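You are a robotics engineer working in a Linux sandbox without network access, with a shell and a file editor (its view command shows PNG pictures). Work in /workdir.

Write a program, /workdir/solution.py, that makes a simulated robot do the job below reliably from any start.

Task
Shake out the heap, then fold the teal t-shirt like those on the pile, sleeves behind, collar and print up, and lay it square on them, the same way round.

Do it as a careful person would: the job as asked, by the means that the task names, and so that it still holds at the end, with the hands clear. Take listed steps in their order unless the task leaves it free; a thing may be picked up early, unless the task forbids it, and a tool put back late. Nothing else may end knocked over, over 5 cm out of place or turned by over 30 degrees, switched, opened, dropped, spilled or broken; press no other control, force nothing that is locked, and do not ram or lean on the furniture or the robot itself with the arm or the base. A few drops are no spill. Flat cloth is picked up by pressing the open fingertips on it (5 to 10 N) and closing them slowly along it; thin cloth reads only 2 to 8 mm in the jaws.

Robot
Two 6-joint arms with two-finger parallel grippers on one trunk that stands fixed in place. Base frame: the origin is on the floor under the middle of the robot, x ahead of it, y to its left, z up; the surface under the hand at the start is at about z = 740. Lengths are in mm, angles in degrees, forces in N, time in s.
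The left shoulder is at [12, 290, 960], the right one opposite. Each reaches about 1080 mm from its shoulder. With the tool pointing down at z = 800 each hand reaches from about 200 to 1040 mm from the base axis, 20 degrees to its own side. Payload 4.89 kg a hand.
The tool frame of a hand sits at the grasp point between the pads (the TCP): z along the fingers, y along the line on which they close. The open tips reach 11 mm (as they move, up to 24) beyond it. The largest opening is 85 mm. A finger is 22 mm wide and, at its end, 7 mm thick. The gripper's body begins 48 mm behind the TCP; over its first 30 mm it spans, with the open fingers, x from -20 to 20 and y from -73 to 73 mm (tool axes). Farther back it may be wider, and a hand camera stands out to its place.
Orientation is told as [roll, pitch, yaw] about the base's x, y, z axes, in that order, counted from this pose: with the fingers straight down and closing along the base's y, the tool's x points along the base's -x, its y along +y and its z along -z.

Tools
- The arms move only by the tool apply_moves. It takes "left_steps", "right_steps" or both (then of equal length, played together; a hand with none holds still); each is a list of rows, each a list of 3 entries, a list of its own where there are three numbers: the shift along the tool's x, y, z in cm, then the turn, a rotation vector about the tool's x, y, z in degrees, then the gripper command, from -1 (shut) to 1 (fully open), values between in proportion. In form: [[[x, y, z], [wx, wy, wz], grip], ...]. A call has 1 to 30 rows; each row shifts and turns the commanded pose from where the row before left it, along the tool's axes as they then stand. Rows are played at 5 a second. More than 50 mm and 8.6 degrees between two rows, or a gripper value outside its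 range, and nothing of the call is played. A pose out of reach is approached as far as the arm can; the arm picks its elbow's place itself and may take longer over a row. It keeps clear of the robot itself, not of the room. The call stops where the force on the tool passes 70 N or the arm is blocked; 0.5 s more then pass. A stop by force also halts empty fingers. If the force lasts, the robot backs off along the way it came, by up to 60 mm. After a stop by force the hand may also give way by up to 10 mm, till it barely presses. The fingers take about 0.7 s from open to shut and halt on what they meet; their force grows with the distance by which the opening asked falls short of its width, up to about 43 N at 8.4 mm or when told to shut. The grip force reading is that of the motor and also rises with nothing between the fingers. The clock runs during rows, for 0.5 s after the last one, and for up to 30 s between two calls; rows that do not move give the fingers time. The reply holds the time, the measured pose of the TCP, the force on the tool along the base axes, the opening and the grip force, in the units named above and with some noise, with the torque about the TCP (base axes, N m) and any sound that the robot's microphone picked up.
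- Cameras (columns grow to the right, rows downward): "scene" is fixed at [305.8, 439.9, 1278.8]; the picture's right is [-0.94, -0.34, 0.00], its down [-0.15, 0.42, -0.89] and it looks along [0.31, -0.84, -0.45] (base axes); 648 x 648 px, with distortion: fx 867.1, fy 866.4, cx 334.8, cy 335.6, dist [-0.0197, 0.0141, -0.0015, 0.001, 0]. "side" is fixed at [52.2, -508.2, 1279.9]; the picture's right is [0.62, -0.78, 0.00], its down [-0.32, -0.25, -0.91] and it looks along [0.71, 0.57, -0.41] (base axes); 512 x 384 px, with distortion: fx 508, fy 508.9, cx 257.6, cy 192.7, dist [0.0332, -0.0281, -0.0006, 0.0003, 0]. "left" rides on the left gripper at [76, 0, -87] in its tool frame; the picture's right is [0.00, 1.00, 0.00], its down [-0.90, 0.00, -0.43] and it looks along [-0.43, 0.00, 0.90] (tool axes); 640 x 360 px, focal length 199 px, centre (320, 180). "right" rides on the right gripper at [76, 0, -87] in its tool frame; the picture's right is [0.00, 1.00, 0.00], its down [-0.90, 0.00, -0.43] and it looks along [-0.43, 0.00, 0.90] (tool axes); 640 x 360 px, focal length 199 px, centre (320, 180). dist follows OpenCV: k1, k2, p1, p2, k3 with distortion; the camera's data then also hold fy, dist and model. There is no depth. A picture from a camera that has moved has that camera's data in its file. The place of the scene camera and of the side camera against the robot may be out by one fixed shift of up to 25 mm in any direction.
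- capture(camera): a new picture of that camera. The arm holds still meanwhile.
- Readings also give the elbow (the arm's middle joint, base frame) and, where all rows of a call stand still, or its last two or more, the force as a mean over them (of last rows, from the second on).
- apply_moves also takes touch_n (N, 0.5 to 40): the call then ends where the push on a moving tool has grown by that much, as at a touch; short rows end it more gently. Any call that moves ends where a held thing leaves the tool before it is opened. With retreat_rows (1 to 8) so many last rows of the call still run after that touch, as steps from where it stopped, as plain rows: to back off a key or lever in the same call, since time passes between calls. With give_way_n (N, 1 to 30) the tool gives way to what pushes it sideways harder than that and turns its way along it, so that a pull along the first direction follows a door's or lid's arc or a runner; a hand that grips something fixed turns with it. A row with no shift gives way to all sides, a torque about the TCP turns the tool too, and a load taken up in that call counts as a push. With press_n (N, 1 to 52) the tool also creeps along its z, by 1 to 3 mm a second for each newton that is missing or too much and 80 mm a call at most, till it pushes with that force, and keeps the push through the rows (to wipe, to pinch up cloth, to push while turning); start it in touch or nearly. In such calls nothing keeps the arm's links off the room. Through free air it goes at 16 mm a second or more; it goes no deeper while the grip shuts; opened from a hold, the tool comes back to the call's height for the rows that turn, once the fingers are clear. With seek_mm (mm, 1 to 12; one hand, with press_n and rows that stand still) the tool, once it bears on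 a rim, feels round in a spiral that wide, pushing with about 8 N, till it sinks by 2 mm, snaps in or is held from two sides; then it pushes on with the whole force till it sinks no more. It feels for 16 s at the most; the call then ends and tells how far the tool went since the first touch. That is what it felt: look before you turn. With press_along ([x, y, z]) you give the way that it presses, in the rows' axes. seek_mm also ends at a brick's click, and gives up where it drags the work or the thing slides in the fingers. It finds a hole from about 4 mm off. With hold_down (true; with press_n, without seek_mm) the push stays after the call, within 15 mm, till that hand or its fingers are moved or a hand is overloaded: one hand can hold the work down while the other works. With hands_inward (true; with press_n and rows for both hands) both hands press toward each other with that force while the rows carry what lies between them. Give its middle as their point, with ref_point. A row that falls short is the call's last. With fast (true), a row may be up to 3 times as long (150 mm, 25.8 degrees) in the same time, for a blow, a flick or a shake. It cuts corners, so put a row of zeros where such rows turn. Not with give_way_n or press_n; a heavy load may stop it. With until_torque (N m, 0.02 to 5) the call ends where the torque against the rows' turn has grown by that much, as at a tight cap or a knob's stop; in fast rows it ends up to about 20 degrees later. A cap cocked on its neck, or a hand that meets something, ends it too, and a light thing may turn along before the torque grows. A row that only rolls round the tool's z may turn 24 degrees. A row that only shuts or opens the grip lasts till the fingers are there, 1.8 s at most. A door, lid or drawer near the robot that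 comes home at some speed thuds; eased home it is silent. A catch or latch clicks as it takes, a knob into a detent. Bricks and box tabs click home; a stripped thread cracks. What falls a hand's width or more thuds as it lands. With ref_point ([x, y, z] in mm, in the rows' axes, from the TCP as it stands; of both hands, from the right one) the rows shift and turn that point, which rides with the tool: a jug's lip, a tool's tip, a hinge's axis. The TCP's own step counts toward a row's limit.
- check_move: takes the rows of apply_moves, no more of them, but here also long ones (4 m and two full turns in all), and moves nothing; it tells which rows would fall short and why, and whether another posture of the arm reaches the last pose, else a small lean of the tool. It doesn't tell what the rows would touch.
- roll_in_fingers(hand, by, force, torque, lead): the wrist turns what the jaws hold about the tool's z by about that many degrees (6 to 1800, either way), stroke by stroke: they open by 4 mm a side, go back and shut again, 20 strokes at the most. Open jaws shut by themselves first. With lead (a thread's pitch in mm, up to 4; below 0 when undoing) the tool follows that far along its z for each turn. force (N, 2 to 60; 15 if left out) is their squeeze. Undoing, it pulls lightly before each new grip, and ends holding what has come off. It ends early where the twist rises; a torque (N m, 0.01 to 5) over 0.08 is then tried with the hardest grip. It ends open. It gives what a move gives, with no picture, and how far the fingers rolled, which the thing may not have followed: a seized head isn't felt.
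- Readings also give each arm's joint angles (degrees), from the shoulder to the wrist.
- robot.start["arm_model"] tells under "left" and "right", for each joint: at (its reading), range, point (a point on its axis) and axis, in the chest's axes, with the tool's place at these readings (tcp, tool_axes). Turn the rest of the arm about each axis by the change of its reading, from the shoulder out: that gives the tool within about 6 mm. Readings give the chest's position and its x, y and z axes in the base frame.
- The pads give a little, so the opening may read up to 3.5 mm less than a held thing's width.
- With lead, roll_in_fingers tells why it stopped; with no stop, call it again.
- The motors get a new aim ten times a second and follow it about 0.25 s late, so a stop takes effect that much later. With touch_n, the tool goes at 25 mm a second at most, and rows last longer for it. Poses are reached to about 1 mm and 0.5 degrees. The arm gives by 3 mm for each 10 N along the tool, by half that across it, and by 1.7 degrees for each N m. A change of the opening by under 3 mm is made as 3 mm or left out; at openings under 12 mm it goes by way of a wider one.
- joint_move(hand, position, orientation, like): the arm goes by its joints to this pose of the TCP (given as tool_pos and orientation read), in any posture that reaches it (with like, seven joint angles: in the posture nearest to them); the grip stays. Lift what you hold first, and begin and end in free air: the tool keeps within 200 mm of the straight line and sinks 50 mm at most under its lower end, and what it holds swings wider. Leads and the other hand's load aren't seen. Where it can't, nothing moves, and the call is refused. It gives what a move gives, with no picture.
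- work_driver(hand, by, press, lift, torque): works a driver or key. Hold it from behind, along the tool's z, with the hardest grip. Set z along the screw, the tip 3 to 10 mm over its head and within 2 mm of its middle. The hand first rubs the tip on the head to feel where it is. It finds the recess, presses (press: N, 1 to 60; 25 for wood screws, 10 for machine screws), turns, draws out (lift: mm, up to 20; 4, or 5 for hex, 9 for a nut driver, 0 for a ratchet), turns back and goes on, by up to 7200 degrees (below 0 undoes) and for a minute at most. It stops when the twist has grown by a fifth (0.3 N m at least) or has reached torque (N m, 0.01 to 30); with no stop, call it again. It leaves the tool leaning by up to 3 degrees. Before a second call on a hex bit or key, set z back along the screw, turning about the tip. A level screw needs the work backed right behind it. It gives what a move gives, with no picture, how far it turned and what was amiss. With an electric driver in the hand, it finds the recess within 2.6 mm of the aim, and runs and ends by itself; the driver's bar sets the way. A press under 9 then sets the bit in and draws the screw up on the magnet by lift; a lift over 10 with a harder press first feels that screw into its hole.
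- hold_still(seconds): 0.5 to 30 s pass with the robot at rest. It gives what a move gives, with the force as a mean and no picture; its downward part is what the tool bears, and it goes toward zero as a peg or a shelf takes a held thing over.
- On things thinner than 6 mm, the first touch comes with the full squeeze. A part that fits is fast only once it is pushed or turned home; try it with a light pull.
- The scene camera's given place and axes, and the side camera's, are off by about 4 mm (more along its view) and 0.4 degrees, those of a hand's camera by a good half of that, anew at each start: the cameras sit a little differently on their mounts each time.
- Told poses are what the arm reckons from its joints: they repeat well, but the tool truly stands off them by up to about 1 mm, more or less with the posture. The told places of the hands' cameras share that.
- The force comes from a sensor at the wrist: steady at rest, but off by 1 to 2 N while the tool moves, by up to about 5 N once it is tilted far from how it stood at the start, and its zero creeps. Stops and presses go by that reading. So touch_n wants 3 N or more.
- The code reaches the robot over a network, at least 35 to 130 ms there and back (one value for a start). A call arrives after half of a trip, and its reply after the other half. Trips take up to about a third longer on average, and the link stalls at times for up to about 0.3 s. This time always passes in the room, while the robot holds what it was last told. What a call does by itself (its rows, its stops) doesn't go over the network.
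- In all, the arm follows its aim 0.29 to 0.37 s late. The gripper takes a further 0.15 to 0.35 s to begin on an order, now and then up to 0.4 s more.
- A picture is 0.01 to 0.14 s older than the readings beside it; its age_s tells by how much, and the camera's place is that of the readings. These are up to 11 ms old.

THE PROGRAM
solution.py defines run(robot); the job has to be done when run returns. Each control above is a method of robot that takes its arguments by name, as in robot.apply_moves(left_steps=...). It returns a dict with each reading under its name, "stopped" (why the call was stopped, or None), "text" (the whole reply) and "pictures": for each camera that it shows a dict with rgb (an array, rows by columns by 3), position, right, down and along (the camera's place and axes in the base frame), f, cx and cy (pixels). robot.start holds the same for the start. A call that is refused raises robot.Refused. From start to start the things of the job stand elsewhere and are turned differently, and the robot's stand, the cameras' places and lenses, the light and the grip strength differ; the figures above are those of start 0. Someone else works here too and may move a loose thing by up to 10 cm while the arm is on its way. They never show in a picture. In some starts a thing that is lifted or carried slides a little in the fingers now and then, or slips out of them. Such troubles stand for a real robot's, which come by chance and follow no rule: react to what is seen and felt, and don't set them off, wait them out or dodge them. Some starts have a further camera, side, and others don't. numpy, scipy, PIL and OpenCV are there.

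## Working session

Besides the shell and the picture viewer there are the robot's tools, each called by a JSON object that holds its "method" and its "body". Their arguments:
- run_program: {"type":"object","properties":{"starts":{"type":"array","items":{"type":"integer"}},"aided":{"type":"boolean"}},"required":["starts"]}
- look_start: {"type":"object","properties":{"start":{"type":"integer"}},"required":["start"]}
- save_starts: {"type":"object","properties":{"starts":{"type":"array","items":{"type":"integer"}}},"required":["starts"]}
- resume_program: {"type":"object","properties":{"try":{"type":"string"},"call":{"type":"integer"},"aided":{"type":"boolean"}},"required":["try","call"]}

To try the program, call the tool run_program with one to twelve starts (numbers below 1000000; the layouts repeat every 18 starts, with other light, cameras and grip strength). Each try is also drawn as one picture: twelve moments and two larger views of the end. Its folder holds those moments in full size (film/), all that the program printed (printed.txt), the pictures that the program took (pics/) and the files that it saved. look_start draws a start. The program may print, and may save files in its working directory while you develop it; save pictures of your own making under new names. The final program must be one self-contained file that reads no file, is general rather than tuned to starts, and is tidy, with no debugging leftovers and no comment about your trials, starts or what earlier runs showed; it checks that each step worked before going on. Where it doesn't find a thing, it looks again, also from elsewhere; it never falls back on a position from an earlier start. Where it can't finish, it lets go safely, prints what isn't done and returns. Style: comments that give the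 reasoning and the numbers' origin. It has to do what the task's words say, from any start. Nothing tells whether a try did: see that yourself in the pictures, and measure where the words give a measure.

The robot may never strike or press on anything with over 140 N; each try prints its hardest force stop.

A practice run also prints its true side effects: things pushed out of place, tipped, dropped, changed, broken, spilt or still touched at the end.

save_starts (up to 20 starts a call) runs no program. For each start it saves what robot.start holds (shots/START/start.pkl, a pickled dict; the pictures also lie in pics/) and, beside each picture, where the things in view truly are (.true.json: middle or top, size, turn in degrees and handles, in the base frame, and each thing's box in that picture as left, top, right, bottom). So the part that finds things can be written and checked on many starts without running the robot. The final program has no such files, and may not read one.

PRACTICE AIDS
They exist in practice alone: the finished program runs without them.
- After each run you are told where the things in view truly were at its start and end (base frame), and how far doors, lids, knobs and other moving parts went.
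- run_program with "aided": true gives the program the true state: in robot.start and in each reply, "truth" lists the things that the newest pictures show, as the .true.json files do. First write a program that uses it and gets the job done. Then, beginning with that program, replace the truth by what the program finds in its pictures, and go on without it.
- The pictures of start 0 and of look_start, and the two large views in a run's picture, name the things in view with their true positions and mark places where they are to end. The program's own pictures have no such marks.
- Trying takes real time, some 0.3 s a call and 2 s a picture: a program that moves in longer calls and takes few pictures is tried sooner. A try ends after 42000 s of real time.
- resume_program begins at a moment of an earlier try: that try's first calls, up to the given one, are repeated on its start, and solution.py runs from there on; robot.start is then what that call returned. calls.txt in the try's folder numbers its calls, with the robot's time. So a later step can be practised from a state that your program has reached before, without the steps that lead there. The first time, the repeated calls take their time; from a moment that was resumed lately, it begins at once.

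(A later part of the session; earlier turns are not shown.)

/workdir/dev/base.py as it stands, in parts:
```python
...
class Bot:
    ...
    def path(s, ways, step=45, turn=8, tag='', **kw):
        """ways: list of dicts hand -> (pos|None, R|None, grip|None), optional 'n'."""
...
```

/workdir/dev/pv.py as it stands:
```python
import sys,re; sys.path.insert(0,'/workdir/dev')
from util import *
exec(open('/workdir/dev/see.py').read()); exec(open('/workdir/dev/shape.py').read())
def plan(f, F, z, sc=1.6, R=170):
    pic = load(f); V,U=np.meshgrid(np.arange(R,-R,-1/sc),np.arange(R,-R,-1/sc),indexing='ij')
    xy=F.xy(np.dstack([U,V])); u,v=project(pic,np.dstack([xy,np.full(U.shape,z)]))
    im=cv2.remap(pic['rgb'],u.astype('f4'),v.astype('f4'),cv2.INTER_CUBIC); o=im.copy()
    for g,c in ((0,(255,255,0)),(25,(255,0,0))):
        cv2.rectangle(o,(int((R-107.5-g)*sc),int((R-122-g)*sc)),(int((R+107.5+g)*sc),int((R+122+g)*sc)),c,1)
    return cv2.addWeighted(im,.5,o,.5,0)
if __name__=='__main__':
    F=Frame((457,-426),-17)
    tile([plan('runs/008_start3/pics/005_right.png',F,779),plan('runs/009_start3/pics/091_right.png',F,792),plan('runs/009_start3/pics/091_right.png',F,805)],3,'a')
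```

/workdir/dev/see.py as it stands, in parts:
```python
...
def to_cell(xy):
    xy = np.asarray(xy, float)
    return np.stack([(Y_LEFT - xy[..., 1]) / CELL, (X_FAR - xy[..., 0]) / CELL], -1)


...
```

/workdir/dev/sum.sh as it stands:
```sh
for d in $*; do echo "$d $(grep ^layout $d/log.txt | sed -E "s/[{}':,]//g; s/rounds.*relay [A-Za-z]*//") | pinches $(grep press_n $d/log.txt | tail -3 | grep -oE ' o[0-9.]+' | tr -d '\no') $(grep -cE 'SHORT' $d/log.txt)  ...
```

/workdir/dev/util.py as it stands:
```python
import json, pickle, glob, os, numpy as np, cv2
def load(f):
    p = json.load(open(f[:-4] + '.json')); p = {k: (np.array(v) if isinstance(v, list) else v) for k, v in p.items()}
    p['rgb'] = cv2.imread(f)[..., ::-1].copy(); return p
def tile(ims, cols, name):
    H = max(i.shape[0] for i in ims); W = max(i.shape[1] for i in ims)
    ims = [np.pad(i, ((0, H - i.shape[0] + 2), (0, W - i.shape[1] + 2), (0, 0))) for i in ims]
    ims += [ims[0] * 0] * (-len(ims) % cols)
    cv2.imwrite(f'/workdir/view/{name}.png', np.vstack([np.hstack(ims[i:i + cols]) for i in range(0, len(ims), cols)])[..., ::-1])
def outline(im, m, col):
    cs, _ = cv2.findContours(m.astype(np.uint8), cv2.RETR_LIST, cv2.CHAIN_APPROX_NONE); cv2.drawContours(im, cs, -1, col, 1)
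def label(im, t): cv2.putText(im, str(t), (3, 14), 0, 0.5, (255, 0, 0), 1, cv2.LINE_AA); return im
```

{"method": "run_program", "body": {"starts": [125,108,110,111,115,118,119,124,121,120,112,116], "aided": true}}

```text
start 125: the program ran to its end; ended at 545 s after 259 calls; force stops 0; side effects: none; picture: runs/023_start125/film.png
truly, at the start (base frame, mm): teal t-shirt middle [731.0, 17.0, 775.0], its own corners (two of the hem, then the upper outer ends) [[744.0, -47.0, 741.0], [707.0, 13.0, 741.0], [761.0, 119.0, 741.0], [773.0, 34.0, 741.0]], the middle of its top edge [755.0, 29.0, 816.0], 17% lying open; folded teal t-shirt middle [666.0, -290.0, 771.0], turned -82.0 degrees; folded teal t-shirt middle [678.0, -279.0, 750.0], turned -85.0 degrees
truly, at the end (base frame, mm): teal t-shirt middle [604.0, 86.0, 748.0], its own corners (two of the hem, then the upper outer ends) [[536.0, -94.0, 746.0], [766.0, 59.0, 747.0], [509.0, 368.0, 748.0], [771.0, -61.0, 746.0]], the middle of its top edge [698.0, 218.0, 742.0], 50% lying open; folded teal t-shirt middle [666.0, -290.0, 771.0], turned -82.0 degrees; folded teal t-shirt middle [678.0, -279.0, 750.0], turned -85.0 degrees
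Mishap: the cloth has left the fingers.
Mishap: the shirt does not come to lie flat.
Mishap: a pose is out of reach.
EXC SystemError('budget')

start 108: the program ran to its end; ended at 511 s after 254 calls; force stops 0; side effects: none; picture: runs/023_start108/film.png
truly, at the start (base frame, mm): teal t-shirt middle [637.0, -92.0, 775.0], its own corners (two of the hem, then the upper outer ends) [[684.0, -138.0, 741.0], [620.0, -110.0, 741.0], [603.0, 9.0, 741.0], [662.0, -54.0, 741.0]], the middle of its top edge [651.0, -69.0, 816.0], 17% lying open; folded teal t-shirt middle [505.0, -430.0, 771.0], turned -80.0 degrees; folded teal t-shirt middle [517.0, -418.0, 750.0], turned -83.0 degrees
truly, at the end (base frame, mm): teal t-shirt middle [510.0, -32.0, 748.0], its own corners (two of the hem, then the upper outer ends) [[610.0, 12.0, 753.0], [396.0, 221.0, 743.0], [742.0, 75.0, 747.0], [364.0, -186.0, 741.0]], the middle of its top edge [624.0, -187.0, 742.0], 63% lying open; folded teal t-shirt middle [505.0, -431.0, 771.0], turned -80.0 degrees; folded teal t-shirt middle [517.0, -418.0, 750.0], turned -83.0 degrees
Mishap: the shirt does not come to lie neatly on the pile.
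Mishap: the shirt does not come to lie flat.
EXC SystemError('budget')

start 110: the program ran to its end; ended at 526 s after 260 calls; force stops 1, the hardest at 85 N; side effects: none; picture: runs/023_start110/film.png
truly, at the start (base frame, mm): teal t-shirt middle [544.0, -23.0, 775.0], its own corners (two of the hem, then the upper outer ends) [[576.0, -80.0, 741.0], [523.0, -34.0, 741.0], [541.0, 84.0, 741.0], [579.0, 7.0, 741.0]], the middle of its top edge [564.0, -4.0, 816.0], 17% lying open; folded teal t-shirt middle [474.0, -446.0, 771.0], turned -76.0 degrees; folded teal t-shirt middle [484.0, -433.0, 750.0], turned -79.0 degrees
truly, at the end (base frame, mm): teal t-shirt middle [413.0, 1.0, 746.0], its own corners (two of the hem, then the upper outer ends) [[295.0, -240.0, 743.0], [534.0, -76.0, 742.0], [339.0, 251.0, 748.0], [635.0, -82.0, 748.0]], the middle of its top edge [487.0, 164.0, 742.0], 60% lying open; folded teal t-shirt middle [474.0, -446.0, 771.0], turned -76.0 degrees; folded teal t-shirt middle [484.0, -433.0, 750.0], turned -79.0 degrees
Mishap: forced.
Mishap: the shirt does not come to lie flat.
Mishap: a move was not carried out (stopped in row 3 (right hand): the force on the tool passed its limit at 85 N (the readings are from after the stop); the commanded pose is now the measured one).
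EXC SystemError('budget')

start 111: the program ran to its end; ended at 410 s after 217 calls; force stops 3, the hardest at 119 N; side effects: none; picture: runs/023_start111/film.png
truly, at the start (base frame, mm): teal t-shirt middle [527.0, -72.0, 775.0], its own corners (two of the hem, then the upper outer ends) [[565.0, -124.0, 741.0], [507.0, -86.0, 741.0], [512.0, 34.0, 741.0], [558.0, -39.0, 741.0]], the middle of its top edge [544.0, -51.0, 816.0], 17% lying open; folded teal t-shirt middle [457.0, -426.0, 771.0], turned -107.0 degrees; folded teal t-shirt middle [467.0, -426.0, 750.0], turned -110.0 degrees
truly, at the end (base frame, mm): teal t-shirt middle [555.0, 35.0, 761.0], its own corners (two of the hem, then the upper outer ends) [[614.0, -24.0, 778.0], [393.0, -22.0, 742.0], [677.0, 41.0, 774.0], [526.0, 69.0, 743.0]], the middle of its top edge [635.0, 67.0, 741.0], 21% lying open
Mishap: forced.
Mishap: a move was not carried out (stopped in row 3 (right hand): the force on the tool passed its limit at 119 N (the readings are from after the stop); the commanded pose is now the measured one).
Mishap: a move was not carried out (stopped in row 3 (right hand): the force on the tool passed its limit at 72 N (the readings are from after the stop); the commanded pose is now the measured one).
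Mishap: a move was not carried out (stopped in row 3 (right hand): the force on the tool passed its limit at 93 N (the readings are from after the stop); the commanded pose is now the measured one).
Not done: the shirt is not folded and stacked.

start 115: the program ran to its end; ended at 546 s after 269 calls; force stops 0; side effects: none; picture: runs/023_start115/film.png
truly, at the start (base frame, mm): teal t-shirt middle [509.0, 85.0, 775.0], its own corners (two of the hem, then the upper outer ends) [[530.0, 23.0, 741.0], [486.0, 77.0, 741.0], [524.0, 190.0, 741.0], [548.0, 107.0, 741.0]], the middle of its top edge [531.0, 100.0, 816.0], 17% lying open; folded teal t-shirt middle [525.0, -284.0, 771.0], turned -105.0 degrees; folded teal t-shirt middle [535.0, -285.0, 750.0], turned -108.0 degrees; spiral vase middle [1033.0, 470.0, 775.0], turned 90.0 degrees; spiral vase middle [1018.0, 565.0, 797.0], turned 90.0 degrees
truly, at the end (base frame, mm): teal t-shirt middle [458.0, 151.0, 751.0], its own corners (two of the hem, then the upper outer ends) [[382.0, -100.0, 742.0], [592.0, -29.0, 747.0], [538.0, 364.0, 744.0], [564.0, 166.0, 743.0]], the middle of its top edge [417.0, 348.0, 742.0], 48% lying open; folded teal t-shirt middle [525.0, -284.0, 771.0], turned -105.0 degrees; folded teal t-shirt middle [535.0, -285.0, 750.0], turned -108.0 degrees
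Mishap: the cloth has left the fingers.
Mishap: the shirt does not come to lie flat.
EXC SystemError('budget')

start 118: the program ran to its end; ended at 497 s after 252 calls; force stops 0; side effects: club tee is still touched; picture: runs/023_start118/film.png
truly, at the start (base frame, mm): teal t-shirt middle [585.0, 129.0, 775.0], its own corners (two of the hem, then the upper outer ends) [[629.0, 81.0, 741.0], [567.0, 112.0, 741.0], [556.0, 231.0, 741.0], [611.0, 165.0, 741.0]], the middle of its top edge [599.0, 152.0, 816.0], 17% lying open; folded teal t-shirt middle [499.0, -312.0, 771.0], turned -87.0 degrees; folded teal t-shirt middle [510.0, -305.0, 750.0], turned -89.0 degrees
truly, at the end (base frame, mm): teal t-shirt middle [622.0, 102.0, 746.0], its own corners (two of the hem, then the upper outer ends) [[868.0, -62.0, 742.0], [851.0, 249.0, 799.0], [530.0, 259.0, 741.0], [494.0, -73.0, 741.0]], the middle of its top edge [401.0, 114.0, 742.0], 91% lying open; spiral vase middle [1033.0, 520.0, 775.0], turned 90.0 degrees; folded teal t-shirt middle [510.0, -305.0, 750.0], turned -89.0 degrees; folded teal t-shirt middle [499.0, -312.0, 771.0], turned -87.0 degrees; yellow filament refill middle [1003.0, -475.0, 815.0], turned -95.0 degrees; purple filament refill middle [1003.0, -475.0, 765.0], turned -87.0 degrees
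Mishap: the cloth has left the fingers.
Mishap: the shirt does not come to lie flat.
EXC SystemError('budget')

start 119: the program ran to its end; ended at 453 s after 229 calls; force stops 2, the hardest at 109 N; side effects: none; picture: runs/023_start119/film.png
truly, at the start (base frame, mm): teal t-shirt middle [569.0, -56.0, 775.0], its own corners (two of the hem, then the upper outer ends) [[600.0, -113.0, 741.0], [547.0, -67.0, 741.0], [566.0, 51.0, 741.0], [604.0, -27.0, 741.0]], the middle of its top edge [589.0, -37.0, 816.0], 17% lying open; folded teal t-shirt middle [478.0, -450.0, 771.0], turned -84.0 degrees; folded teal t-shirt middle [490.0, -441.0, 750.0], turned -87.0 degrees; yellow filament refill middle [953.0, -675.0, 815.0], turned -95.0 degrees
truly, at the end (base frame, mm): teal t-shirt middle [740.0, 14.0, 746.0], its own corners (two of the hem, then the upper outer ends) [[521.0, 196.0, 742.0], [491.0, -130.0, 742.0], [775.0, -116.0, 758.0], [801.0, 128.0, 764.0]], the middle of its top edge [801.0, -2.0, 746.0], 75% lying open; spiral vase middle [983.0, 320.0, 775.0], turned 90.0 degrees; spiral vase middle [968.0, 415.0, 797.0], turned 90.0 degrees
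Mishap: the cloth has left the fingers.
Mishap: a move was not carried out (stopped in row 3 (right hand): the force on the tool passed its limit at 109 N (the readings are from after the stop); the commanded pose is now the measured one).
Mishap: a move was not carried out (stopped in row 3 (right hand): the force on the tool passed its limit at 83 N (the readings are from after the stop); the commanded pose is now the measured one).
Mishap: the shirt does not come to lie flat.
Not done: the shirt is not folded and stacked.

start 124: the program ran to its end; ended at 481 s after 246 calls; force stops 0; side effects: none; picture: runs/023_start124/film.png
truly, at the start (base frame, mm): teal t-shirt middle [605.0, 70.0, 775.0], its own corners (two of the hem, then the upper outer ends) [[610.0, 5.0, 741.0], [580.0, 68.0, 741.0], [646.0, 168.0, 741.0], [649.0, 82.0, 741.0]], the middle of its top edge [630.0, 79.0, 816.0], 17% lying open; folded teal t-shirt middle [565.0, -291.0, 771.0], turned -60.0 degrees; folded teal t-shirt middle [571.0, -283.0, 750.0], turned -63.0 degrees
truly, at the end (base frame, mm): teal t-shirt middle [728.0, 160.0, 746.0], its own corners (two of the hem, then the upper outer ends) [[509.0, 353.0, 742.0], [478.0, 20.0, 742.0], [762.0, 20.0, 760.0], [824.0, 382.0, 755.0]], the middle of its top edge [799.0, 140.0, 749.0], 77% lying open; spiral vase middle [1083.0, 470.0, 775.0], turned 90.0 degrees; spiral vase middle [1068.0, 565.0, 797.0], turned 90.0 degrees; folded teal t-shirt middle [571.0, -283.0, 750.0], turned -63.0 degrees; folded teal t-shirt middle [565.0, -292.0, 771.0], turned -60.0 degrees
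Mishap: the shirt does not come to lie neatly on the pile.
Mishap: the shirt has not come apart.
EXC SystemError('budget')

start 121: the program ran to its end; ended at 567 s after 283 calls; force stops 0; side effects: none; picture: runs/023_start121/film.png
truly, at the start (base frame, mm): teal t-shirt middle [658.0, 4.0, 775.0], its own corners (two of the hem, then the upper outer ends) [[688.0, -54.0, 741.0], [636.0, -7.0, 741.0], [657.0, 110.0, 741.0], [693.0, 32.0, 741.0]], the middle of its top edge [678.0, 23.0, 816.0], 17% lying open; folded teal t-shirt middle [570.0, -289.0, 771.0], turned -74.0 degrees; folded teal t-shirt middle [579.0, -276.0, 750.0], turned -77.0 degrees
truly, at the end (base frame, mm): teal t-shirt middle [516.0, 159.0, 749.0], its own corners (two of the hem, then the upper outer ends) [[631.0, -22.0, 742.0], [432.0, -109.0, 746.0], [657.0, 172.0, 745.0], [604.0, 338.0, 746.0]], the middle of its top edge [480.0, 382.0, 760.0], 55% lying open; folded teal t-shirt middle [570.0, -289.0, 771.0], turned -74.0 degrees; folded teal t-shirt middle [579.0, -276.0, 750.0], turned -77.0 degrees
Mishap: forced.
Mishap: the shirt does not come to lie flat.
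EXC SystemError('budget')

start 120: the program ran to its end; ended at 507 s after 245 calls; force stops 0; side effects: none; picture: runs/023_start120/film.png
truly, at the start (base frame, mm): teal t-shirt middle [601.0, -35.0, 775.0], its own corners (two of the hem, then the upper outer ends) [[617.0, -98.0, 741.0], [578.0, -41.0, 741.0], [625.0, 68.0, 741.0], [642.0, -16.0, 741.0]], the middle of its top edge [625.0, -22.0, 816.0], 17% lying open; folded teal t-shirt middle [563.0, -320.0, 771.0], turned -93.0 degrees; folded teal t-shirt middle [572.0, -320.0, 750.0], turned -96.0 degrees
truly, at the end (base frame, mm): teal t-shirt middle [533.0, 52.0, 748.0], its own corners (two of the hem, then the upper outer ends) [[695.0, 144.0, 743.0], [451.0, 340.0, 745.0], [735.0, 90.0, 746.0], [439.0, -140.0, 741.0]], the middle of its top edge [552.0, -128.0, 742.0], 54% lying open; folded teal t-shirt middle [563.0, -320.0, 771.0], turned -93.0 degrees; folded teal t-shirt middle [572.0, -320.0, 750.0], turned -96.0 degrees
Mishap: forced.
Mishap: the shirt does not come to lie flat.
EXC SystemError('budget')

start 112: the program ran to its end; ended at 495 s after 229 calls; force stops 0; side effects: none; picture: runs/023_start112/film.png
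truly, at the start (base frame, mm): teal t-shirt middle [745.0, -224.0, 775.0], its own corners (two of the hem, then the upper outer ends) [[771.0, -284.0, 741.0], [723.0, -233.0, 741.0], [753.0, -118.0, 741.0], [783.0, -199.0, 741.0]], the middle of its top edge [766.0, -207.0, 816.0], 17% lying open; folded teal t-shirt middle [664.0, -522.0, 771.0], turned -80.0 degrees; folded teal t-shirt middle [675.0, -510.0, 750.0], turned -82.0 degrees
truly, at the end (base frame, mm): teal t-shirt middle [787.0, 11.0, 744.0], its own corners (two of the hem, then the upper outer ends) [[951.0, 155.0, 746.0], [950.0, -170.0, 756.0], [675.0, -173.0, 741.0], [692.0, 209.0, 741.0]], the middle of its top edge [569.0, 23.0, 742.0], 87% lying open; spiral vase middle [1233.0, 220.0, 775.0], turned 90.0 degrees; spiral vase middle [1218.0, 315.0, 797.0], turned 90.0 degrees
Mishap: the shirt does not come to lie flat.
EXC SystemError('budget')

start 116: the program ran to its end; ended at 426 s after 215 calls; force stops 0; side effects: none; picture: runs/023_start116/film.png
truly, at the start (base frame, mm): teal t-shirt middle [428.0, 117.0, 775.0], its own corners (two of the hem, then the upper outer ends) [[425.0, 52.0, 741.0], [403.0, 119.0, 741.0], [481.0, 210.0, 741.0], [473.0, 124.0, 741.0]], the middle of its top edge [454.0, 123.0, 816.0], 17% lying open; folded teal t-shirt middle [438.0, -255.0, 771.0], turned -112.0 degrees; folded teal t-shirt middle [448.0, -252.0, 750.0], turned -114.0 degrees
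truly, at the end (base frame, mm): teal t-shirt middle [459.0, 182.0, 750.0], its own corners (two of the hem, then the upper outer ends) [[618.0, -7.0, 742.0], [660.0, 332.0, 741.0], [422.0, 329.0, 782.0], [458.0, 55.0, 766.0]], the middle of its top edge [417.0, 246.0, 747.0], 58% lying open; folded teal t-shirt middle [438.0, -255.0, 771.0], turned -112.0 degrees; folded teal t-shirt middle [448.0, -252.0, 750.0], turned -114.0 degrees
Mishap: the cloth has left the fingers.
Mishap: the shirt has not come apart.
Mishap: the shirt does not come to lie flat.
Mishap: a pose is out of reach.
Not done: the shirt is not folded and stacked.
```

```bash
cd /workdir; for s in 112 125 108 118; do echo == $s; grep -E '^(layout|free|prior|FORCED|TROUBLE|EMPTY|strip len|frame|end|look again)' runs/023_start$s/log.txt | sed -E 's/ (collar|shoulder|sleeve|side|hem):/ /g; s/^end.* top/end top/' | cut -c1-120; done
```

```text
== 112
layout 4 {'force': 'carry'}
strip length 468.2002488961582
free [ 281. -163.] 34 0.23 spill 0.00 0.0/0.0 0.0/0.0 0.0/0.1 0.0/0.6 0.5/0.8 printed False
prior [ 281. -163.] 34 0.23 spill 0.00 0.0/0.0 0.0/0.0 0.0/0.1 0.0/0.6 0.5/0.8
strip length 470.4250363855607
free [360. 204.] -54 0.22 spill 0.02 0.0/0.0 0.0/0.0 0.0/0.0 0.0/0.7 0.3/0.9 printed False
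prior [ 279. -201.] 33 0.26 spill 0.12 0.0/0.0 0.0/0.0 0.0/0.0 0.0/0.6 0.7/0.8
strip length 531.8621943380692
free [ 727. -153.] 142 0.35 spill 0.12 0.8/0.9 0.8/0.9 0.2/0.9 0.0/0.2 0.0/0.0 printed False
free [1026.  -13.] 177 0.60 spill 0.00 0.5/0.8 0.8/0.9 0.1/0.1 0.7/0.9 0.9/1.0 printed True
free [557.  -3.] 2 0.45 spill 0.00 0.8/1.0 0.9/0.9 0.1/0.3 0.7/0.8 0.0/0.0 printed False
free [1086.   13.] -178 0.35 spill 0.00 0.0/0.0 0.0/0.0 0.0/0.1 0.3/1.0 0.7/1.0 printed True
prior [1086.   13.] -178 0.35 spill 0.00 0.0/0.0 0.0/0.0 0.0/0.1 0.3/1.0 0.7/1.0
look again
strip length 486.424654630555
free [ 722. -165.] 135 0.21 spill 0.00 0.7/0.8 0.3/0.8 0.0/0.1 0.0/0.6 0.0/0.0 printed True
prior [ 308. -200.] 31 0.21 spill 0.15 0.0/0.0 0.0/0.0 0.0/0.0 0.0/0.6 0.4/0.8
strip length 501.39205910655085
free [771. 137.] -139 0.31 spill 0.00 0.8/0.8 0.7/0.9 0.1/0.2 0.0/0.7 0.0/0.0 printed False
EMPTY
TROUBLE the shirt does not come to lie flat
look again
strip length 508.5359108329708
free [ 769. -160.] 138 0.44 spill 0.00 0.8/0.9 0.9/0.9 0.2/0.9 0.0/0.7 0.0/0.0 printed False
free [1027.   -4.] 179 0.73 spill 0.00 0.6/0.9 0.9/1.0 0.2/0.4 1.0/1.0 0.9/1.0 printed False
strip length 464.0609682740084
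free [ 774. -205.] 137 0.48 spill 0.00 0.8/0.8 0.9/1.0 0.2/0.9 0.0/0.9 0.0/0.0 printed True
free [1029.    2.] 178 0.64 spill 0.00 0.9/0.9 0.7/0.9 0.0/0.1 0.9/0.9 1.0/1.0 printed True
== 125
layout 17 {'force': 'hang2'}
strip length 447.80744959662974
free [340. 114.] -9 0.44 spill 0.00 0.0/0.0 0.0/0.0 0.1/0.4 0.4/0.9 0.8/0.9 printed False
prior [340. 114.] -9 0.44 spill 0.00 0.0/0.0 0.0/0.0 0.1/0.4 0.4/0.9 0.8/0.9
FORCED hang2
TROUBLE the cloth has left the fingers
strip length 469.48680305241476
free [648. 101.] 178 0.24 spill 0.00 0.6/0.8 0.9/0.9 0.2/0.3 0.0/0.0 0.0/0.0 printed True
free [992.  96.] -177 0.41 spill 0.00 0.8/0.8 0.2/0.9 0.0/0.2 0.0/1.0 0.2/0.9 printed True
prior [992.  94.] -177 0.41 spill 0.00 0.8/0.8 0.2/0.9 0.0/0.3 0.0/1.0 0.2/0.9
look again
strip length 501.3930564801851
free [375. 349.] -53 0.26 spill 0.00 0.0/0.0 0.0/0.0 0.0/0.0 0.0/0.8 0.5/0.9 printed False
prior [358. 337.] -48 0.22 spill 0.04 0.0/0.0 0.0/0.0 0.0/0.0 0.0/0.6 0.5/0.8
strip length 482.0387033045999
free [347. 330.] -49 0.26 spill 0.00 0.0/0.0 0.0/0.0 0.0/0.0 0.1/0.7 0.6/0.8 printed True
prior [310. -93.] 39 0.23 spill 0.07 0.0/0.0 0.0/0.0 0.0/0.0 0.0/0.7 0.6/0.7
strip length 486.8101632137057
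free [675. -38.] 136 0.26 spill 0.02 0.8/0.8 0.7/0.7 0.0/0.1 0.0/0.7 0.0/0.0 printed True
free [954. -22.] 159 0.53 spill 0.00 0.8/0.9 0.1/0.7 0.0/0.7 0.0/1.0 0.7/0.9 printed True
prior [954. -22.] 159 0.53 spill 0.00 0.8/0.9 0.1/0.7 0.0/0.7 0.0/1.0 0.7/0.9
look again
strip length 528.1506873219471
free [690. 278.] -135 0.45 spill 0.02 0.9/1.0 0.8/1.0 0.1/0.9 0.0/0.8 0.0/0.1 printed False
free [989. 125.] 178 0.33 spill 0.00 0.5/0.9 0.3/0.9 0.1/0.1 0.0/0.9 0.0/0.5 printed False
prior [989. 125.] 178 0.33 spill 0.00 0.5/0.9 0.3/0.9 0.1/0.1 0.0/0.9 0.0/0.5
look again
strip length 537.6592772712042
TROUBLE the shirt does not come to lie flat
look again
strip length 524.9026938212882
free [710. 277.] -132 0.43 spill 0.00 0.8/0.9 0.9/1.0 0.2/0.8 0.0/0.6 0.0/0.0 printed False
TROUBLE a pose is out of reach
look again
strip length 469.62939490859156
== 108
layout 0 {'force': 'pile'}
strip length 456.04780167466384
free [247.  19.] -12 0.49 spill 0.00 0.0/0.0 0.0/0.0 0.0/0.1 0.9/0.9 0.9/0.9 printed False
prior [247.  19.] -12 0.49 spill 0.00 0.0/0.0 0.0/0.0 0.0/0.1 0.9/0.9 0.9/0.9
free [384.   2.] 0 0.66 spill 0.00 1.0/1.0 0.9/1.0 0.3/0.5 0.6/0.9 0.7/0.8 printed False
frame [384.   2.] 0.0 centre -2.0 4.0
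end top 819.0 neck [  2. 231.] gear off [ 1. -2.] shift 4 out [-6.  2.] crease 21 flaw 66
FORCED pile
TROUBLE the shirt does not come to lie neatly on the pile
strip length 289.0689781371651
free [ 491. -247.] 126 0.25 spill 0.02 0.0/0.7 0.0/1.0 0.0/0.8 0.0/0.2 0.0/0.0 printed True
prior [136.  59.] -27 0.22 spill 0.00 0.0/0.0 0.0/0.0 0.0/0.1 0.0/0.6 0.3/0.9
strip length 489.4312975341348
free [ 611. -173.] 132 0.33 spill 0.00 0.9/1.0 0.7/1.0 0.1/0.9 0.0/0.0 0.0/0.0 printed True
free [912.  22.] -178 0.61 spill 0.00 0.8/1.0 0.9/1.0 0.1/0.1 0.7/0.8 0.8/1.0 printed True
free [431.  11.] 0 0.36 spill 0.00 0.9/0.9 0.7/1.0 0.0/0.5 0.0/0.8 0.0/0.0 printed False
free [970.   3.] 180 0.32 spill 0.00 0.0/0.0 0.0/0.0 0.1/0.2 0.0/0.9 0.5/0.9 printed True
prior [970.   3.] 180 0.32 spill 0.00 0.0/0.0 0.0/0.0 0.1/0.2 0.0/0.9 0.5/0.9
look again
strip length 507.9291905629768
free [ 634. -185.] 137 0.42 spill 0.00 0.9/1.0 0.7/0.9 0.1/0.9 0.0/0.7 0.0/0.1 printed True
free [913.  20.] -180 0.51 spill 0.00 0.3/0.5 0.0/0.8 0.0/0.4 0.3/0.9 1.0/1.0 printed True
prior [913.  20.] -180 0.51 spill 0.00 0.3/0.5 0.0/0.8 0.0/0.4 0.3/0.9 1.0/1.0
free [441. -33.] 1 0.32 spill 0.00 0.9/0.9 0.6/1.0 0.0/0.2 0.0/0.9 0.0/0.0 printed False
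TROUBLE the shirt does not come to lie flat
look again
strip length 423.70056643813916
== 118
layout 10 {'force': 'hang1'}
strip length 470.10112000147683
free [187.  93.] -7 0.49 spill 0.00 0.0/0.0 0.0/0.0 0.1/0.2 0.8/0.9 0.9/0.9 printed False
prior [187.  93.] -7 0.49 spill 0.00 0.0/0.0 0.0/0.0 0.1/0.2 0.8/0.9 0.9/0.9
FORCED hang1
TROUBLE the cloth has left the fingers
strip length 456.03346141143294
free [390. 326.] -109 0.25 spill 0.02 0.5/0.8 0.0/0.5 0.0/0.5 0.0/0.6 0.0/0.1 printed True
prior [108. 277.] -36 0.20 spill 0.12 0.0/0.0 0.0/0.0 0.0/0.0 0.0/0.5 0.4/0.8
strip length 475.80248764907617
free [448. 300.] -121 0.26 spill 0.00 0.7/0.9 0.4/0.7 0.0/0.1 0.0/0.8 0.0/0.0 printed True
prior [102. 298.] -36 0.26 spill 0.08 0.0/0.0 0.0/0.0 0.0/0.0 0.1/0.5 0.8/0.9
strip length 472.02279197565724
free [447. 297.] -122 0.25 spill 0.00 0.8/0.9 0.4/0.8 0.0/0.1 0.0/0.8 0.0/0.0 printed True
prior [ 94. 294.] -34 0.26 spill 0.07 0.0/0.0 0.0/0.0 0.0/0.0 0.0/0.5 0.9/1.0
strip length 458.88922428239545
free [461. 292.] -122 0.24 spill 0.00 0.8/0.9 0.4/0.9 0.0/0.1 0.0/0.6 0.0/0.0 printed True
prior [110. 293.] -34 0.23 spill 0.05 0.0/0.0 0.0/0.0 0.0/0.0 0.0/0.6 0.6/0.8
strip length 458.18445847574225
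free [ 98. 292.] -33 0.28 spill 0.04 0.0/0.0 0.0/0.0 0.0/0.0 0.0/0.6 0.9/1.0 printed True
prior [ 98. 292.] -33 0.28 spill 0.04 0.0/0.0 0.0/0.0 0.0/0.0 0.0/0.6 0.9/1.0
strip length 454.0634535825022
free [ 111. -113.] 38 0.25 spill 0.00 0.0/0.0 0.0/0.0 0.0/0.0 0.0/0.6 0.7/0.9 printed False
prior [ 111. -113.] 38 0.25 spill 0.00 0.0/0.0 0.0/0.0 0.0/0.0 0.0/0.6 0.7/0.9
strip length 468.7296187625482
free [ 92. -62.] 39 0.30 spill 0.00 0.0/0.0 0.0/0.0 0.0/0.1 0.0/1.0 0.4/1.0 printed True
prior [ 86. -53.] 38 0.29 spill 0.00 0.0/0.0 0.0/0.0 0.0/0.1 0.0/1.0 0.4/0.9
strip length 480.7852060130434
free [444. 299.] -120 0.22 spill 0.00 0.8/0.9 0.3/0.5 0.0/0.2 0.0/0.6 0.0/0.0 printed True
prior [118. 304.] -37 0.22 spill 0.06 0.0/0.0 0.0/0.0 0.0/0.0 0.0/0.3 0.8/0.8
strip length 473.22788549156905
TROUBLE the shirt does not come to lie flat
strip length 460.41614663712556
free [222.  44.] 7 0.35 spill 0.00 0.0/0.0 0.0/0.0 0.0/0.4 0.5/0.6 0.4/0.8 printed True
prior [222.  44.] 7 0.35 spill 0.00 0.0/0.0 0.0/0.0 0.0/0.4 0.5/0.6 0.4/0.8
```

```bash
cd /workdir; grep -B4 -h "stopped in row" runs/023_start{110,111,119}/log.txt | grep -v truth | grep -E 't=.*(stopped|\| l)' | sed -E 's/\(the readings.*measured one//' | cut -c1-250
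```

```text
  [ 8303] t=467.1   | l [400, 540, 1119] [0, 0, 0] F[1.0, 0.3, 0.4] o85.1 | r [401, 3, 1031] [0, 5, 0] F[-0.7, -0.4, 0.9] o85.1
  [ 8311] t=470.5   | l [400, 540, 1120] [0, 0, 0] F[0.9, 0.3, 0.6] o85.1 | r [319, -258, 742] [0, 0, 69] F[-0.4, -0.8, 0.5] o55.2
  [ 8343] t=472.7 {'press_n': 7.0} stopped in row 3 (right hand): the force on the tool passed its limit at 85 N  | l [400, 540, 1120] [0, 0, 0] F[-0.2, -0.2, 0.9] o85.1 | r [319, -257, 741] [0, 0, 69] F[2.6, -0.2, 1.0] o6.0
  [ 3615] t=221.8   | l [400, 539, 1120] [0, 0, 0] F[-0.4, -0.2, -0.7] o85.0 | r [355, 4, 1030] [0, 5, 0] F[-0.5, 0.1, 0.4] o85.0
  [ 3624] t=224.3   | l [400, 540, 1120] [0, 0, 0] F[0.4, -0.8, -0.3] o85.0 | r [284, -263, 743] [0, 9, 73] F[0.4, -0.1, 0.1] o55.3
  [ 3656] t=226.1 {'press_n': 7.0} stopped in row 3 (right hand): the force on the tool passed its limit at 119 N  | l [400, 540, 1120] [0, 0, 0] F[-2.0, 0.3, -0.2] o85.0 | r [284, -263, 742] [0, 9, 72] F[1.2, 0.9, -0.2] o4.9
  [ 4922] t=291.4   | l [400, 540, 1120] [0, 0, 0] F[-0.1, -0.1, -0.4] o84.7 | r [304, -255, 743] [0, 3, 74] F[0.0, 0.5, -0.1] o55.6
  [ 4946] t=293.2 {'press_n': 7.0} stopped in row 3 (right hand): the force on the tool passed its limit at 72 N  | l [400, 540, 1120] [0, 0, 0] F[-1.2, 0.0, -0.6] o84.7 | r [304, -255, 741] [0, 3, 74] F[0.0, 0.5, 1.4] o8.8
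  [ 6496] t=397.7   | l [400, 540, 1120] [0, 0, 0] F[-0.1, 0.1, -0.5] o85.0 | r [289, -242, 743] [0, 6, 65] F[-0.3, 0.7, -0.1] o55.6
  [ 6570] t=400.1 {'press_n': 7.0} stopped in row 3 (right hand): the force on the tool passed its limit at 93 N  | l [400, 540, 1120] [0, 0, 0] F[-0.7, 0.1, -0.8] o85.0 | r [289, -241, 742] [0, 6, 66] F[1.1, 1.0, 0.3] o4.5
  [ 1764] t=110.8   | l [401, 539, 1120] [0, 0, 0] F[-0.4, -0.6, -0.1] o85.0 | r [368, 6, 1030] [0, 5, 0] F[0.3, 0.0, -0.3] o85.0
  [ 1772] t=113.4   | l [400, 540, 1121] [0, 0, 0] F[-0.4, -1.0, 0.1] o85.0 | r [317, -234, 744] [0, 0, 74] F[-0.5, 0.0, 0.0] o55.4
  [ 1820] t=116.1 {'press_n': 7.0} stopped in row 3 (right hand): the force on the tool passed its limit at 109 N  | l [400, 540, 1121] [0, 0, 0] F[-0.3, -0.5, 0.7] o85.0 | r [317, -234, 740] [0, 0, 74] F[-0.8, 0.1, 0.9] o4.3
  [ 2737] t=177.3   | l [401, 540, 1120] [0, 0, 0] F[-0.3, -0.1, 0.2] o85.0 | r [340, -262, 743] [0, 0, 81] F[0.0, 0.1, 0.5] o55.4
  [ 2761] t=179.1 {'press_n': 7.0} stopped in row 3 (right hand): the force on the tool passed its limit at 83 N  | l [401, 540, 1120] [0, 0, 0] F[-0.5, 0.7, 0.7] o85.0 | r [340, -262, 741] [0, 0, 81] F[-0.2, -0.1, -0.2] o2.3
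```

```bash
cd /workdir; cat > dev/seq.py <<'E'
import sys,re; sys.path.insert(0,'/workdir/dev')
from pv import *
# seq.py cols scale dirs: the plan views in order
ims=[]; sc=float(sys.argv[2]); cols=int(sys.argv[1])
for d in sys.argv[3:]:
    log=open(d+'/log.txt').read(); near=float(re.findall(r'^near (\S+)',log,re.M)[0]); mid=float(re.findall(r'middle (\S+)',log)[0])
    for f in sorted(glob.glob(d+'/v*.png')):
        if 'strip' in f and not os.environ.get('STRIP'): continue
        im=cv2.imread(f)[...,::-1]; a=to_cell((near+620,mid+340)).astype(int); b=to_cell((near-30,mid-340)).astype(int)
        ims.append(label(cv2.resize(im[a[1]:b[1],a[0]:b[0]],None,fx=sc,fy=sc,interpolation=cv2.INTER_AREA),d[14:]+' '+f.split('/')[-1][1:3]))
tile(ims,cols,'a')
E
STRIP=1 python3 dev/seq.py 8 0.7 runs/023_start112 runs/023_start108
```

```text
(no output)
```

View /workdir/view/a.png

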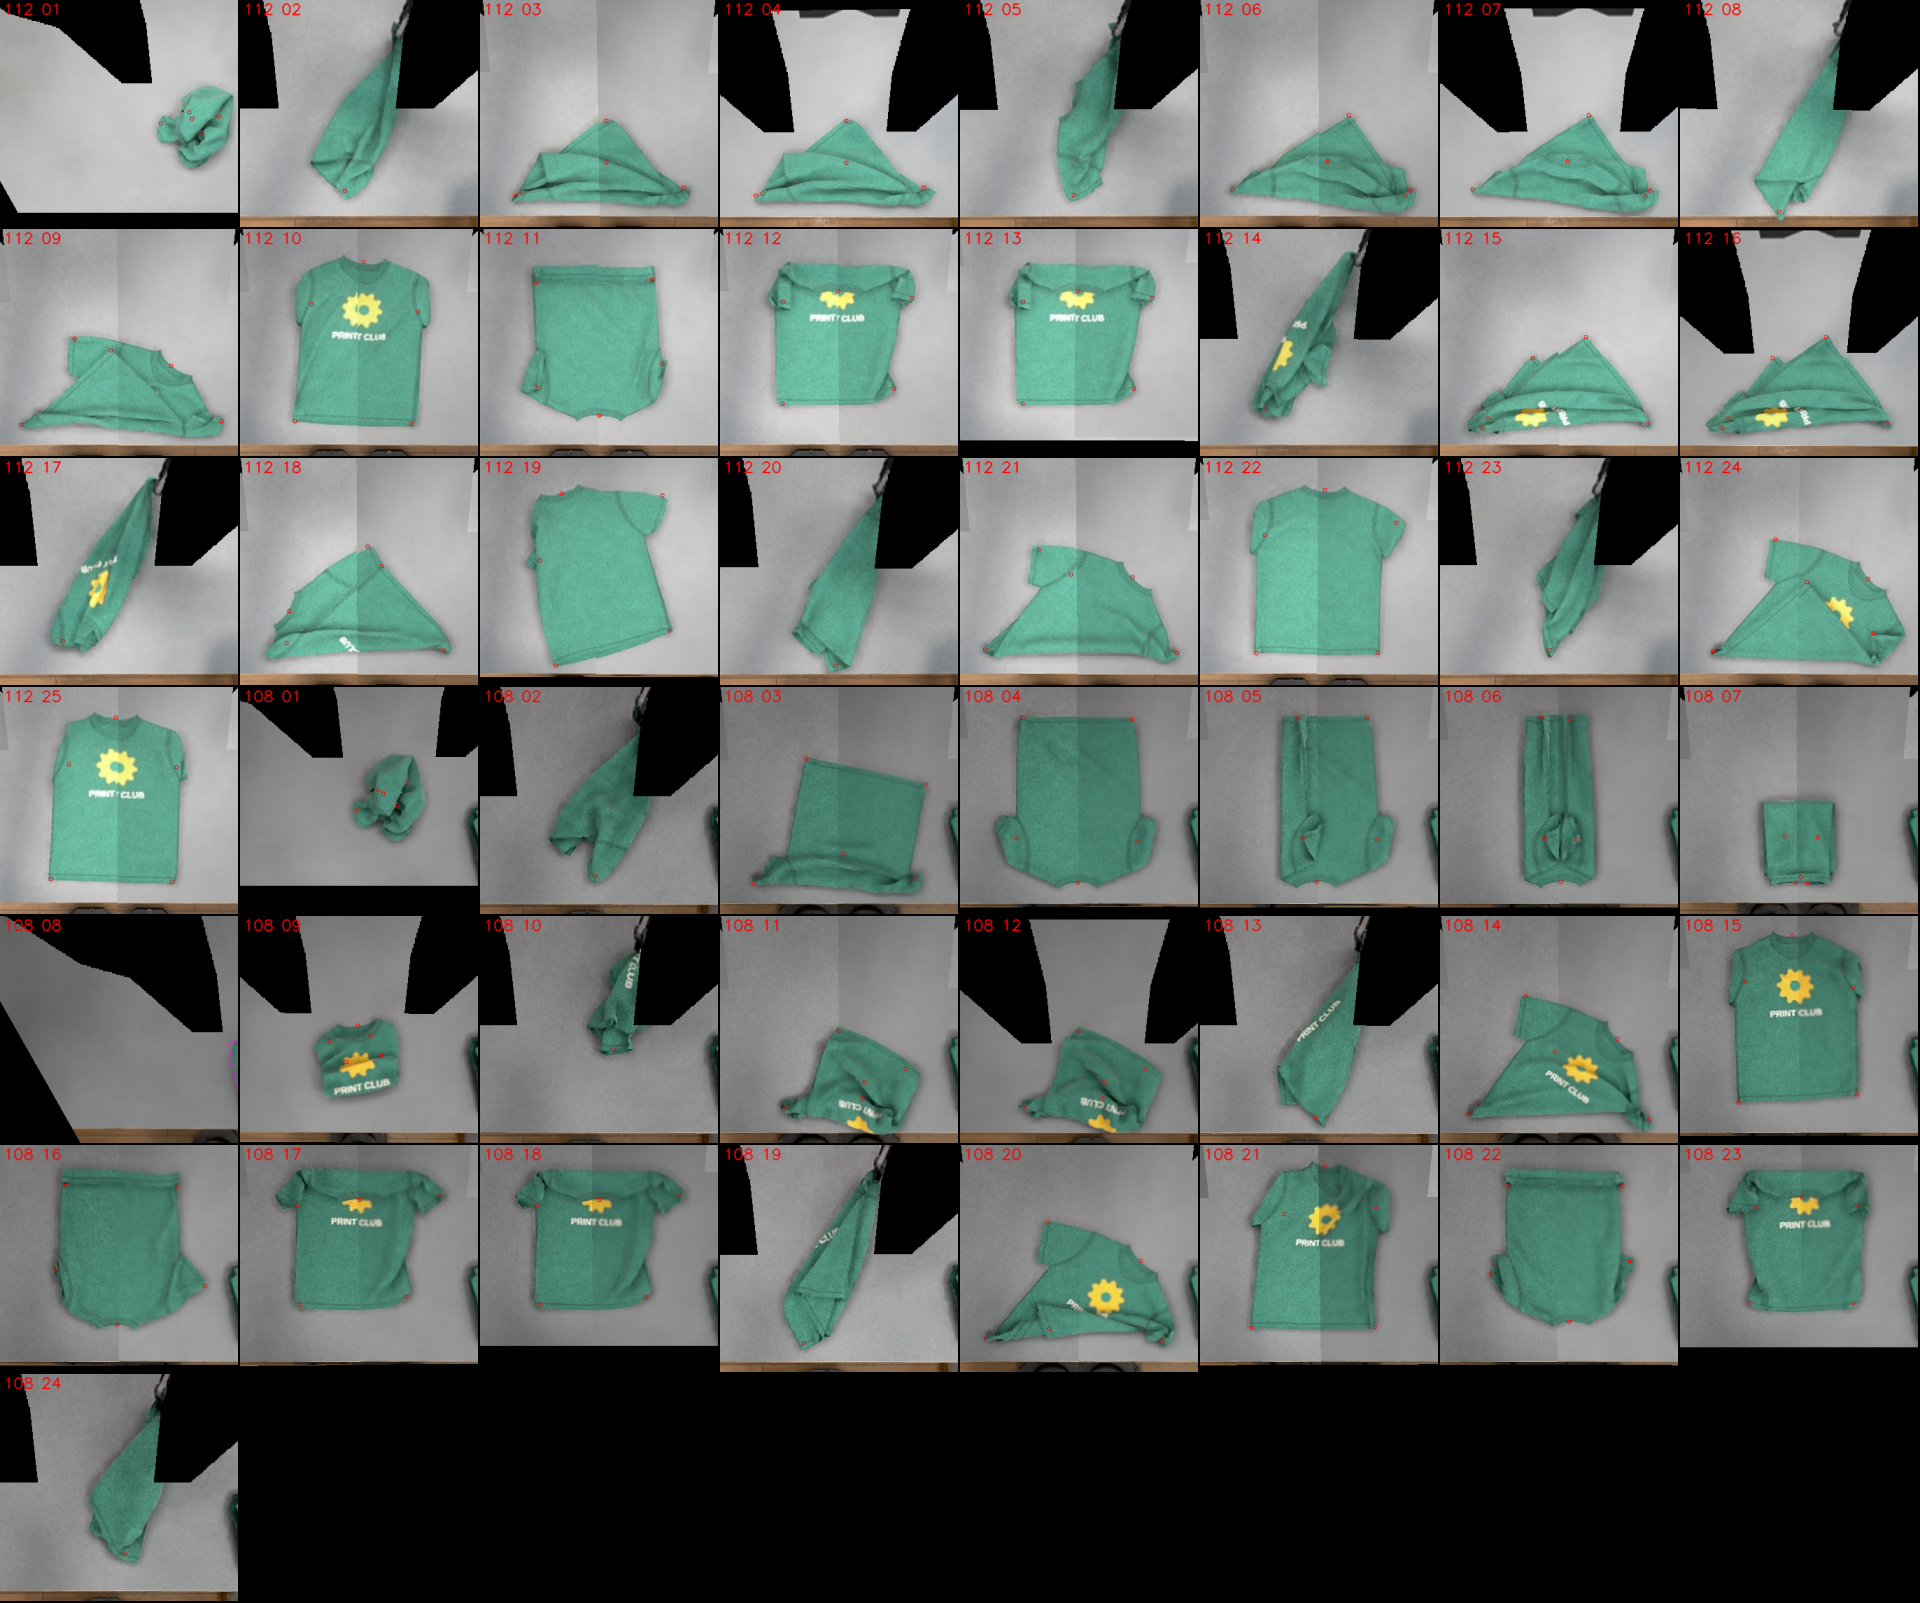

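```bash
cd /workdir; ls -l --time-style=+%H:%M runs/023_*/log.txt runs/023_*/v01_look.png | awk '{print $6,$7}' | paste - -; python3 - <<'E'
import re,glob
for f in sorted(glob.glob('runs/0*/log.txt')):
    prev=None
    for l in open(f):
        m=re.findall(r'\| (l|r) (\[.*?\]) (\[.*?\]) F(\[.*?\]) o(\S+)',l)
        if 'press_n' in l:
            for h,p,o,F,op in m:
                p=eval(p)
                if p[2]<800 and p[0]<375 and abs(p[1])>185 and float(op)<15: print(f[5:17],h,p,o,F,op,'STOP' if 'stopped' in l else '')
E
```

```text
14:19 runs/023_start108/log.txt	11:43 runs/023_start108/v01_look.png
14:16 runs/023_start110/log.txt	11:43 runs/023_start110/v01_look.png
13:38 runs/023_start111/log.txt	11:43 runs/023_start111/v01_look.png
14:14 runs/023_start112/log.txt	11:44 runs/023_start112/v01_look.png
14:23 runs/023_start115/log.txt	11:44 runs/023_start115/v01_look.png
13:49 runs/023_start116/log.txt	11:43 runs/023_start116/v01_look.png
14:15 runs/023_start118/log.txt	11:44 runs/023_start118/v01_look.png
13:56 runs/023_start119/log.txt	11:43 runs/023_start119/v01_look.png
14:18 runs/023_start120/log.txt	11:44 runs/023_start120/v01_look.png
14:23 runs/023_start121/log.txt	11:43 runs/023_start121/v01_look.png
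14:17 runs/023_start124/log.txt	11:44 runs/023_start124/v01_look.png
14:22 runs/023_start125/log.txt	11:43 runs/023_start125/v01_look.png
005_start1/l l [328, 416, 767] [0, 0, 0] [1.1, -0.8, -0.4] 5.0 
005_start10/ l [368, 334, 765] [0, 0, 0] [0.3, -0.5, -0.5] 4.8 
005_start11/ l [326, 242, 765] [0, 0, 0] [1.3, -0.4, -0.2] 4.4 
005_start14/ l [371, 367, 764] [0, 0, 0] [0.3, -1.6, 0.0] 6.0 
005_start2/l l [320, 244, 765] [0, 0, 0] [-0.2, -0.5, 0.4] 6.0 
005_start3/l l [319, 214, 765] [0, 0, 0] [0.2, 0.0, -0.8] 4.9 
005_start9/l l [318, 328, 764] [0, 0, 0] [1.0, 0.0, -0.2] 4.5 
006_start1/l l [311, 355, 781] [0, 0, -32] [0.4, 0.2, -0.6] 0.0 
006_start1/l l [330, 464, 743] [0, 0, -103] [-0.4, -0.6, 6.3] 4.3 
006_start1/l r [261, 391, 746] [0, -20, 82] [-0.5, -2.0, 6.9] 5.3 
006_start10/ l [345, 237, 745] [0, 0, -30] [1.0, -2.1, 5.9] 3.5 
006_start12/ r [373, 325, 740] [0, -20, 95] [0.5, -0.7, 0.1] 0.0 
006_start12/ l [258, 244, 766] [0, 0, -85] [0.3, 0.0, 0.3] 0.0 
006_start3/l l [360, 281, 742] [0, 0, -99] [2.2, 0.0, 6.4] 3.2 
006_start3/l r [312, 213, 744] [0, -20, 90] [0.0, -1.4, 7.6] 4.3 
006_start3/l l [310, -250, 745] [0, -20, -91] [-1.3, 0.8, 6.7] 4.1 
006_start9/l l [311, 239, 744] [0, 0, -122] [1.4, -1.2, 6.6] 4.0 
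006_start9/l r [284, 279, 744] [0, -20, 97] [-1.1, -0.7, 6.5] 0.0 
008_start2/l l [353, 229, 742] [0, 0, 33] [1.4, -1.6, 7.2] 3.3 
021_start73/ l [292, -208, 789] [0, -9, -68] [0.5, 2.3, 6.6] 4.3 
021_start73/ r [346, -344, 790] [0, -9, 111] [-0.2, 0.5, 6.5] 4.8 
021_start74/ l [344, -395, 790] [0, -18, -76] [1.7, 1.1, 5.9] 4.5 
021_start75/ r [348, -467, 791] [0, 15, 73] [-1.4, -0.5, 7.4] 6.5 
021_start80/ r [305, -282, 790] [0, 9, 68] [0.6, -1.1, 6.4] 5.5 
021_start83/ l [361, -391, 791] [0, -18, -84] [2.6, 0.4, 7.0] 5.9 
023_start110 r [309, 204, 741] [0, 0, 114] [-0.9, -1.1, 7.9] 4.4 
023_start110 l [349, 205, 745] [0, 0, 36] [2.5, -3.6, 7.4] 3.9 
023_start110 r [319, -257, 741] [0, 0, 69] [2.6, -0.2, 1.0] 6.0 STOP
023_start111 r [284, -263, 742] [0, 9, 72] [1.2, 0.9, -0.2] 4.9 STOP
023_start111 r [304, -255, 741] [0, 3, 74] [0.0, 0.5, 1.4] 8.8 STOP
023_start111 r [313, 215, 742] [0, 0, 121] [1.9, 1.6, 7.7] 4.9 
023_start111 r [289, -241, 742] [0, 6, 66] [1.1, 1.0, 0.3] 4.5 STOP
023_start115 r [364, 240, 749] [0, 0, -32] [2.0, 0.8, 8.7] 9.3 
023_start115 r [357, 287, 741] [0, 0, 108] [-2.0, 1.6, 7.3] 6.7 
023_start116 l [319, 384, 747] [0, -15, -132] [2.1, -1.9, 7.4] 8.1 
023_start118 r [358, 323, 740] [0, 0, 108] [1.1, 1.2, 5.9] 3.1 
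023_start118 r [370, 314, 740] [0, 0, 103] [0.1, -1.1, 6.8] 4.3 
023_start119 r [317, -234, 740] [0, 0, 74] [-0.8, 0.1, 0.9] 4.3 STOP
023_start119 r [340, -262, 741] [0, 0, 81] [-0.2, -0.1, -0.2] 2.3 STOP
```

```bash
cd /workdir; cat > dev/seq.py <<'E'
import sys,re; sys.path.insert(0,'/workdir/dev')
from pv import *
# seq.py cols scale dirs: the two-handed plan views in order
ims=[]; sc=float(sys.argv[2]); cols=int(sys.argv[1])
for d in sys.argv[3:]:
    log=open(d+'/log.txt').read(); near=float(re.findall(r'^near (\S+)',log,re.M)[0]); mid=float(re.findall(r'middle (\S+)',log)[0])
    fs=sorted(glob.glob(d+'/v*.png'))
    for f,nx in zip(fs,fs[1:]+['']):
        if ('strip' in f or 'strip' in nx or 'end' in f) and not os.environ.get('STRIP'): continue
        im=cv2.imread(f)[...,::-1]; a=to_cell((near+620,mid+float(os.environ.get('L',340)))).astype(int); b=to_cell((near-30,mid-340)).astype(int)
        ims.append(label(cv2.resize(im[a[1]:b[1],a[0]:b[0]],None,fx=sc,fy=sc,interpolation=cv2.INTER_AREA),d[14:]+' '+f.split('/')[-1][1:3]))
tile(ims,cols,'a')
E
python3 dev/seq.py 12 0.47 runs/023_start{110,111,115,116,118,119,120,121,124,125}
```

```text
(no output)
```

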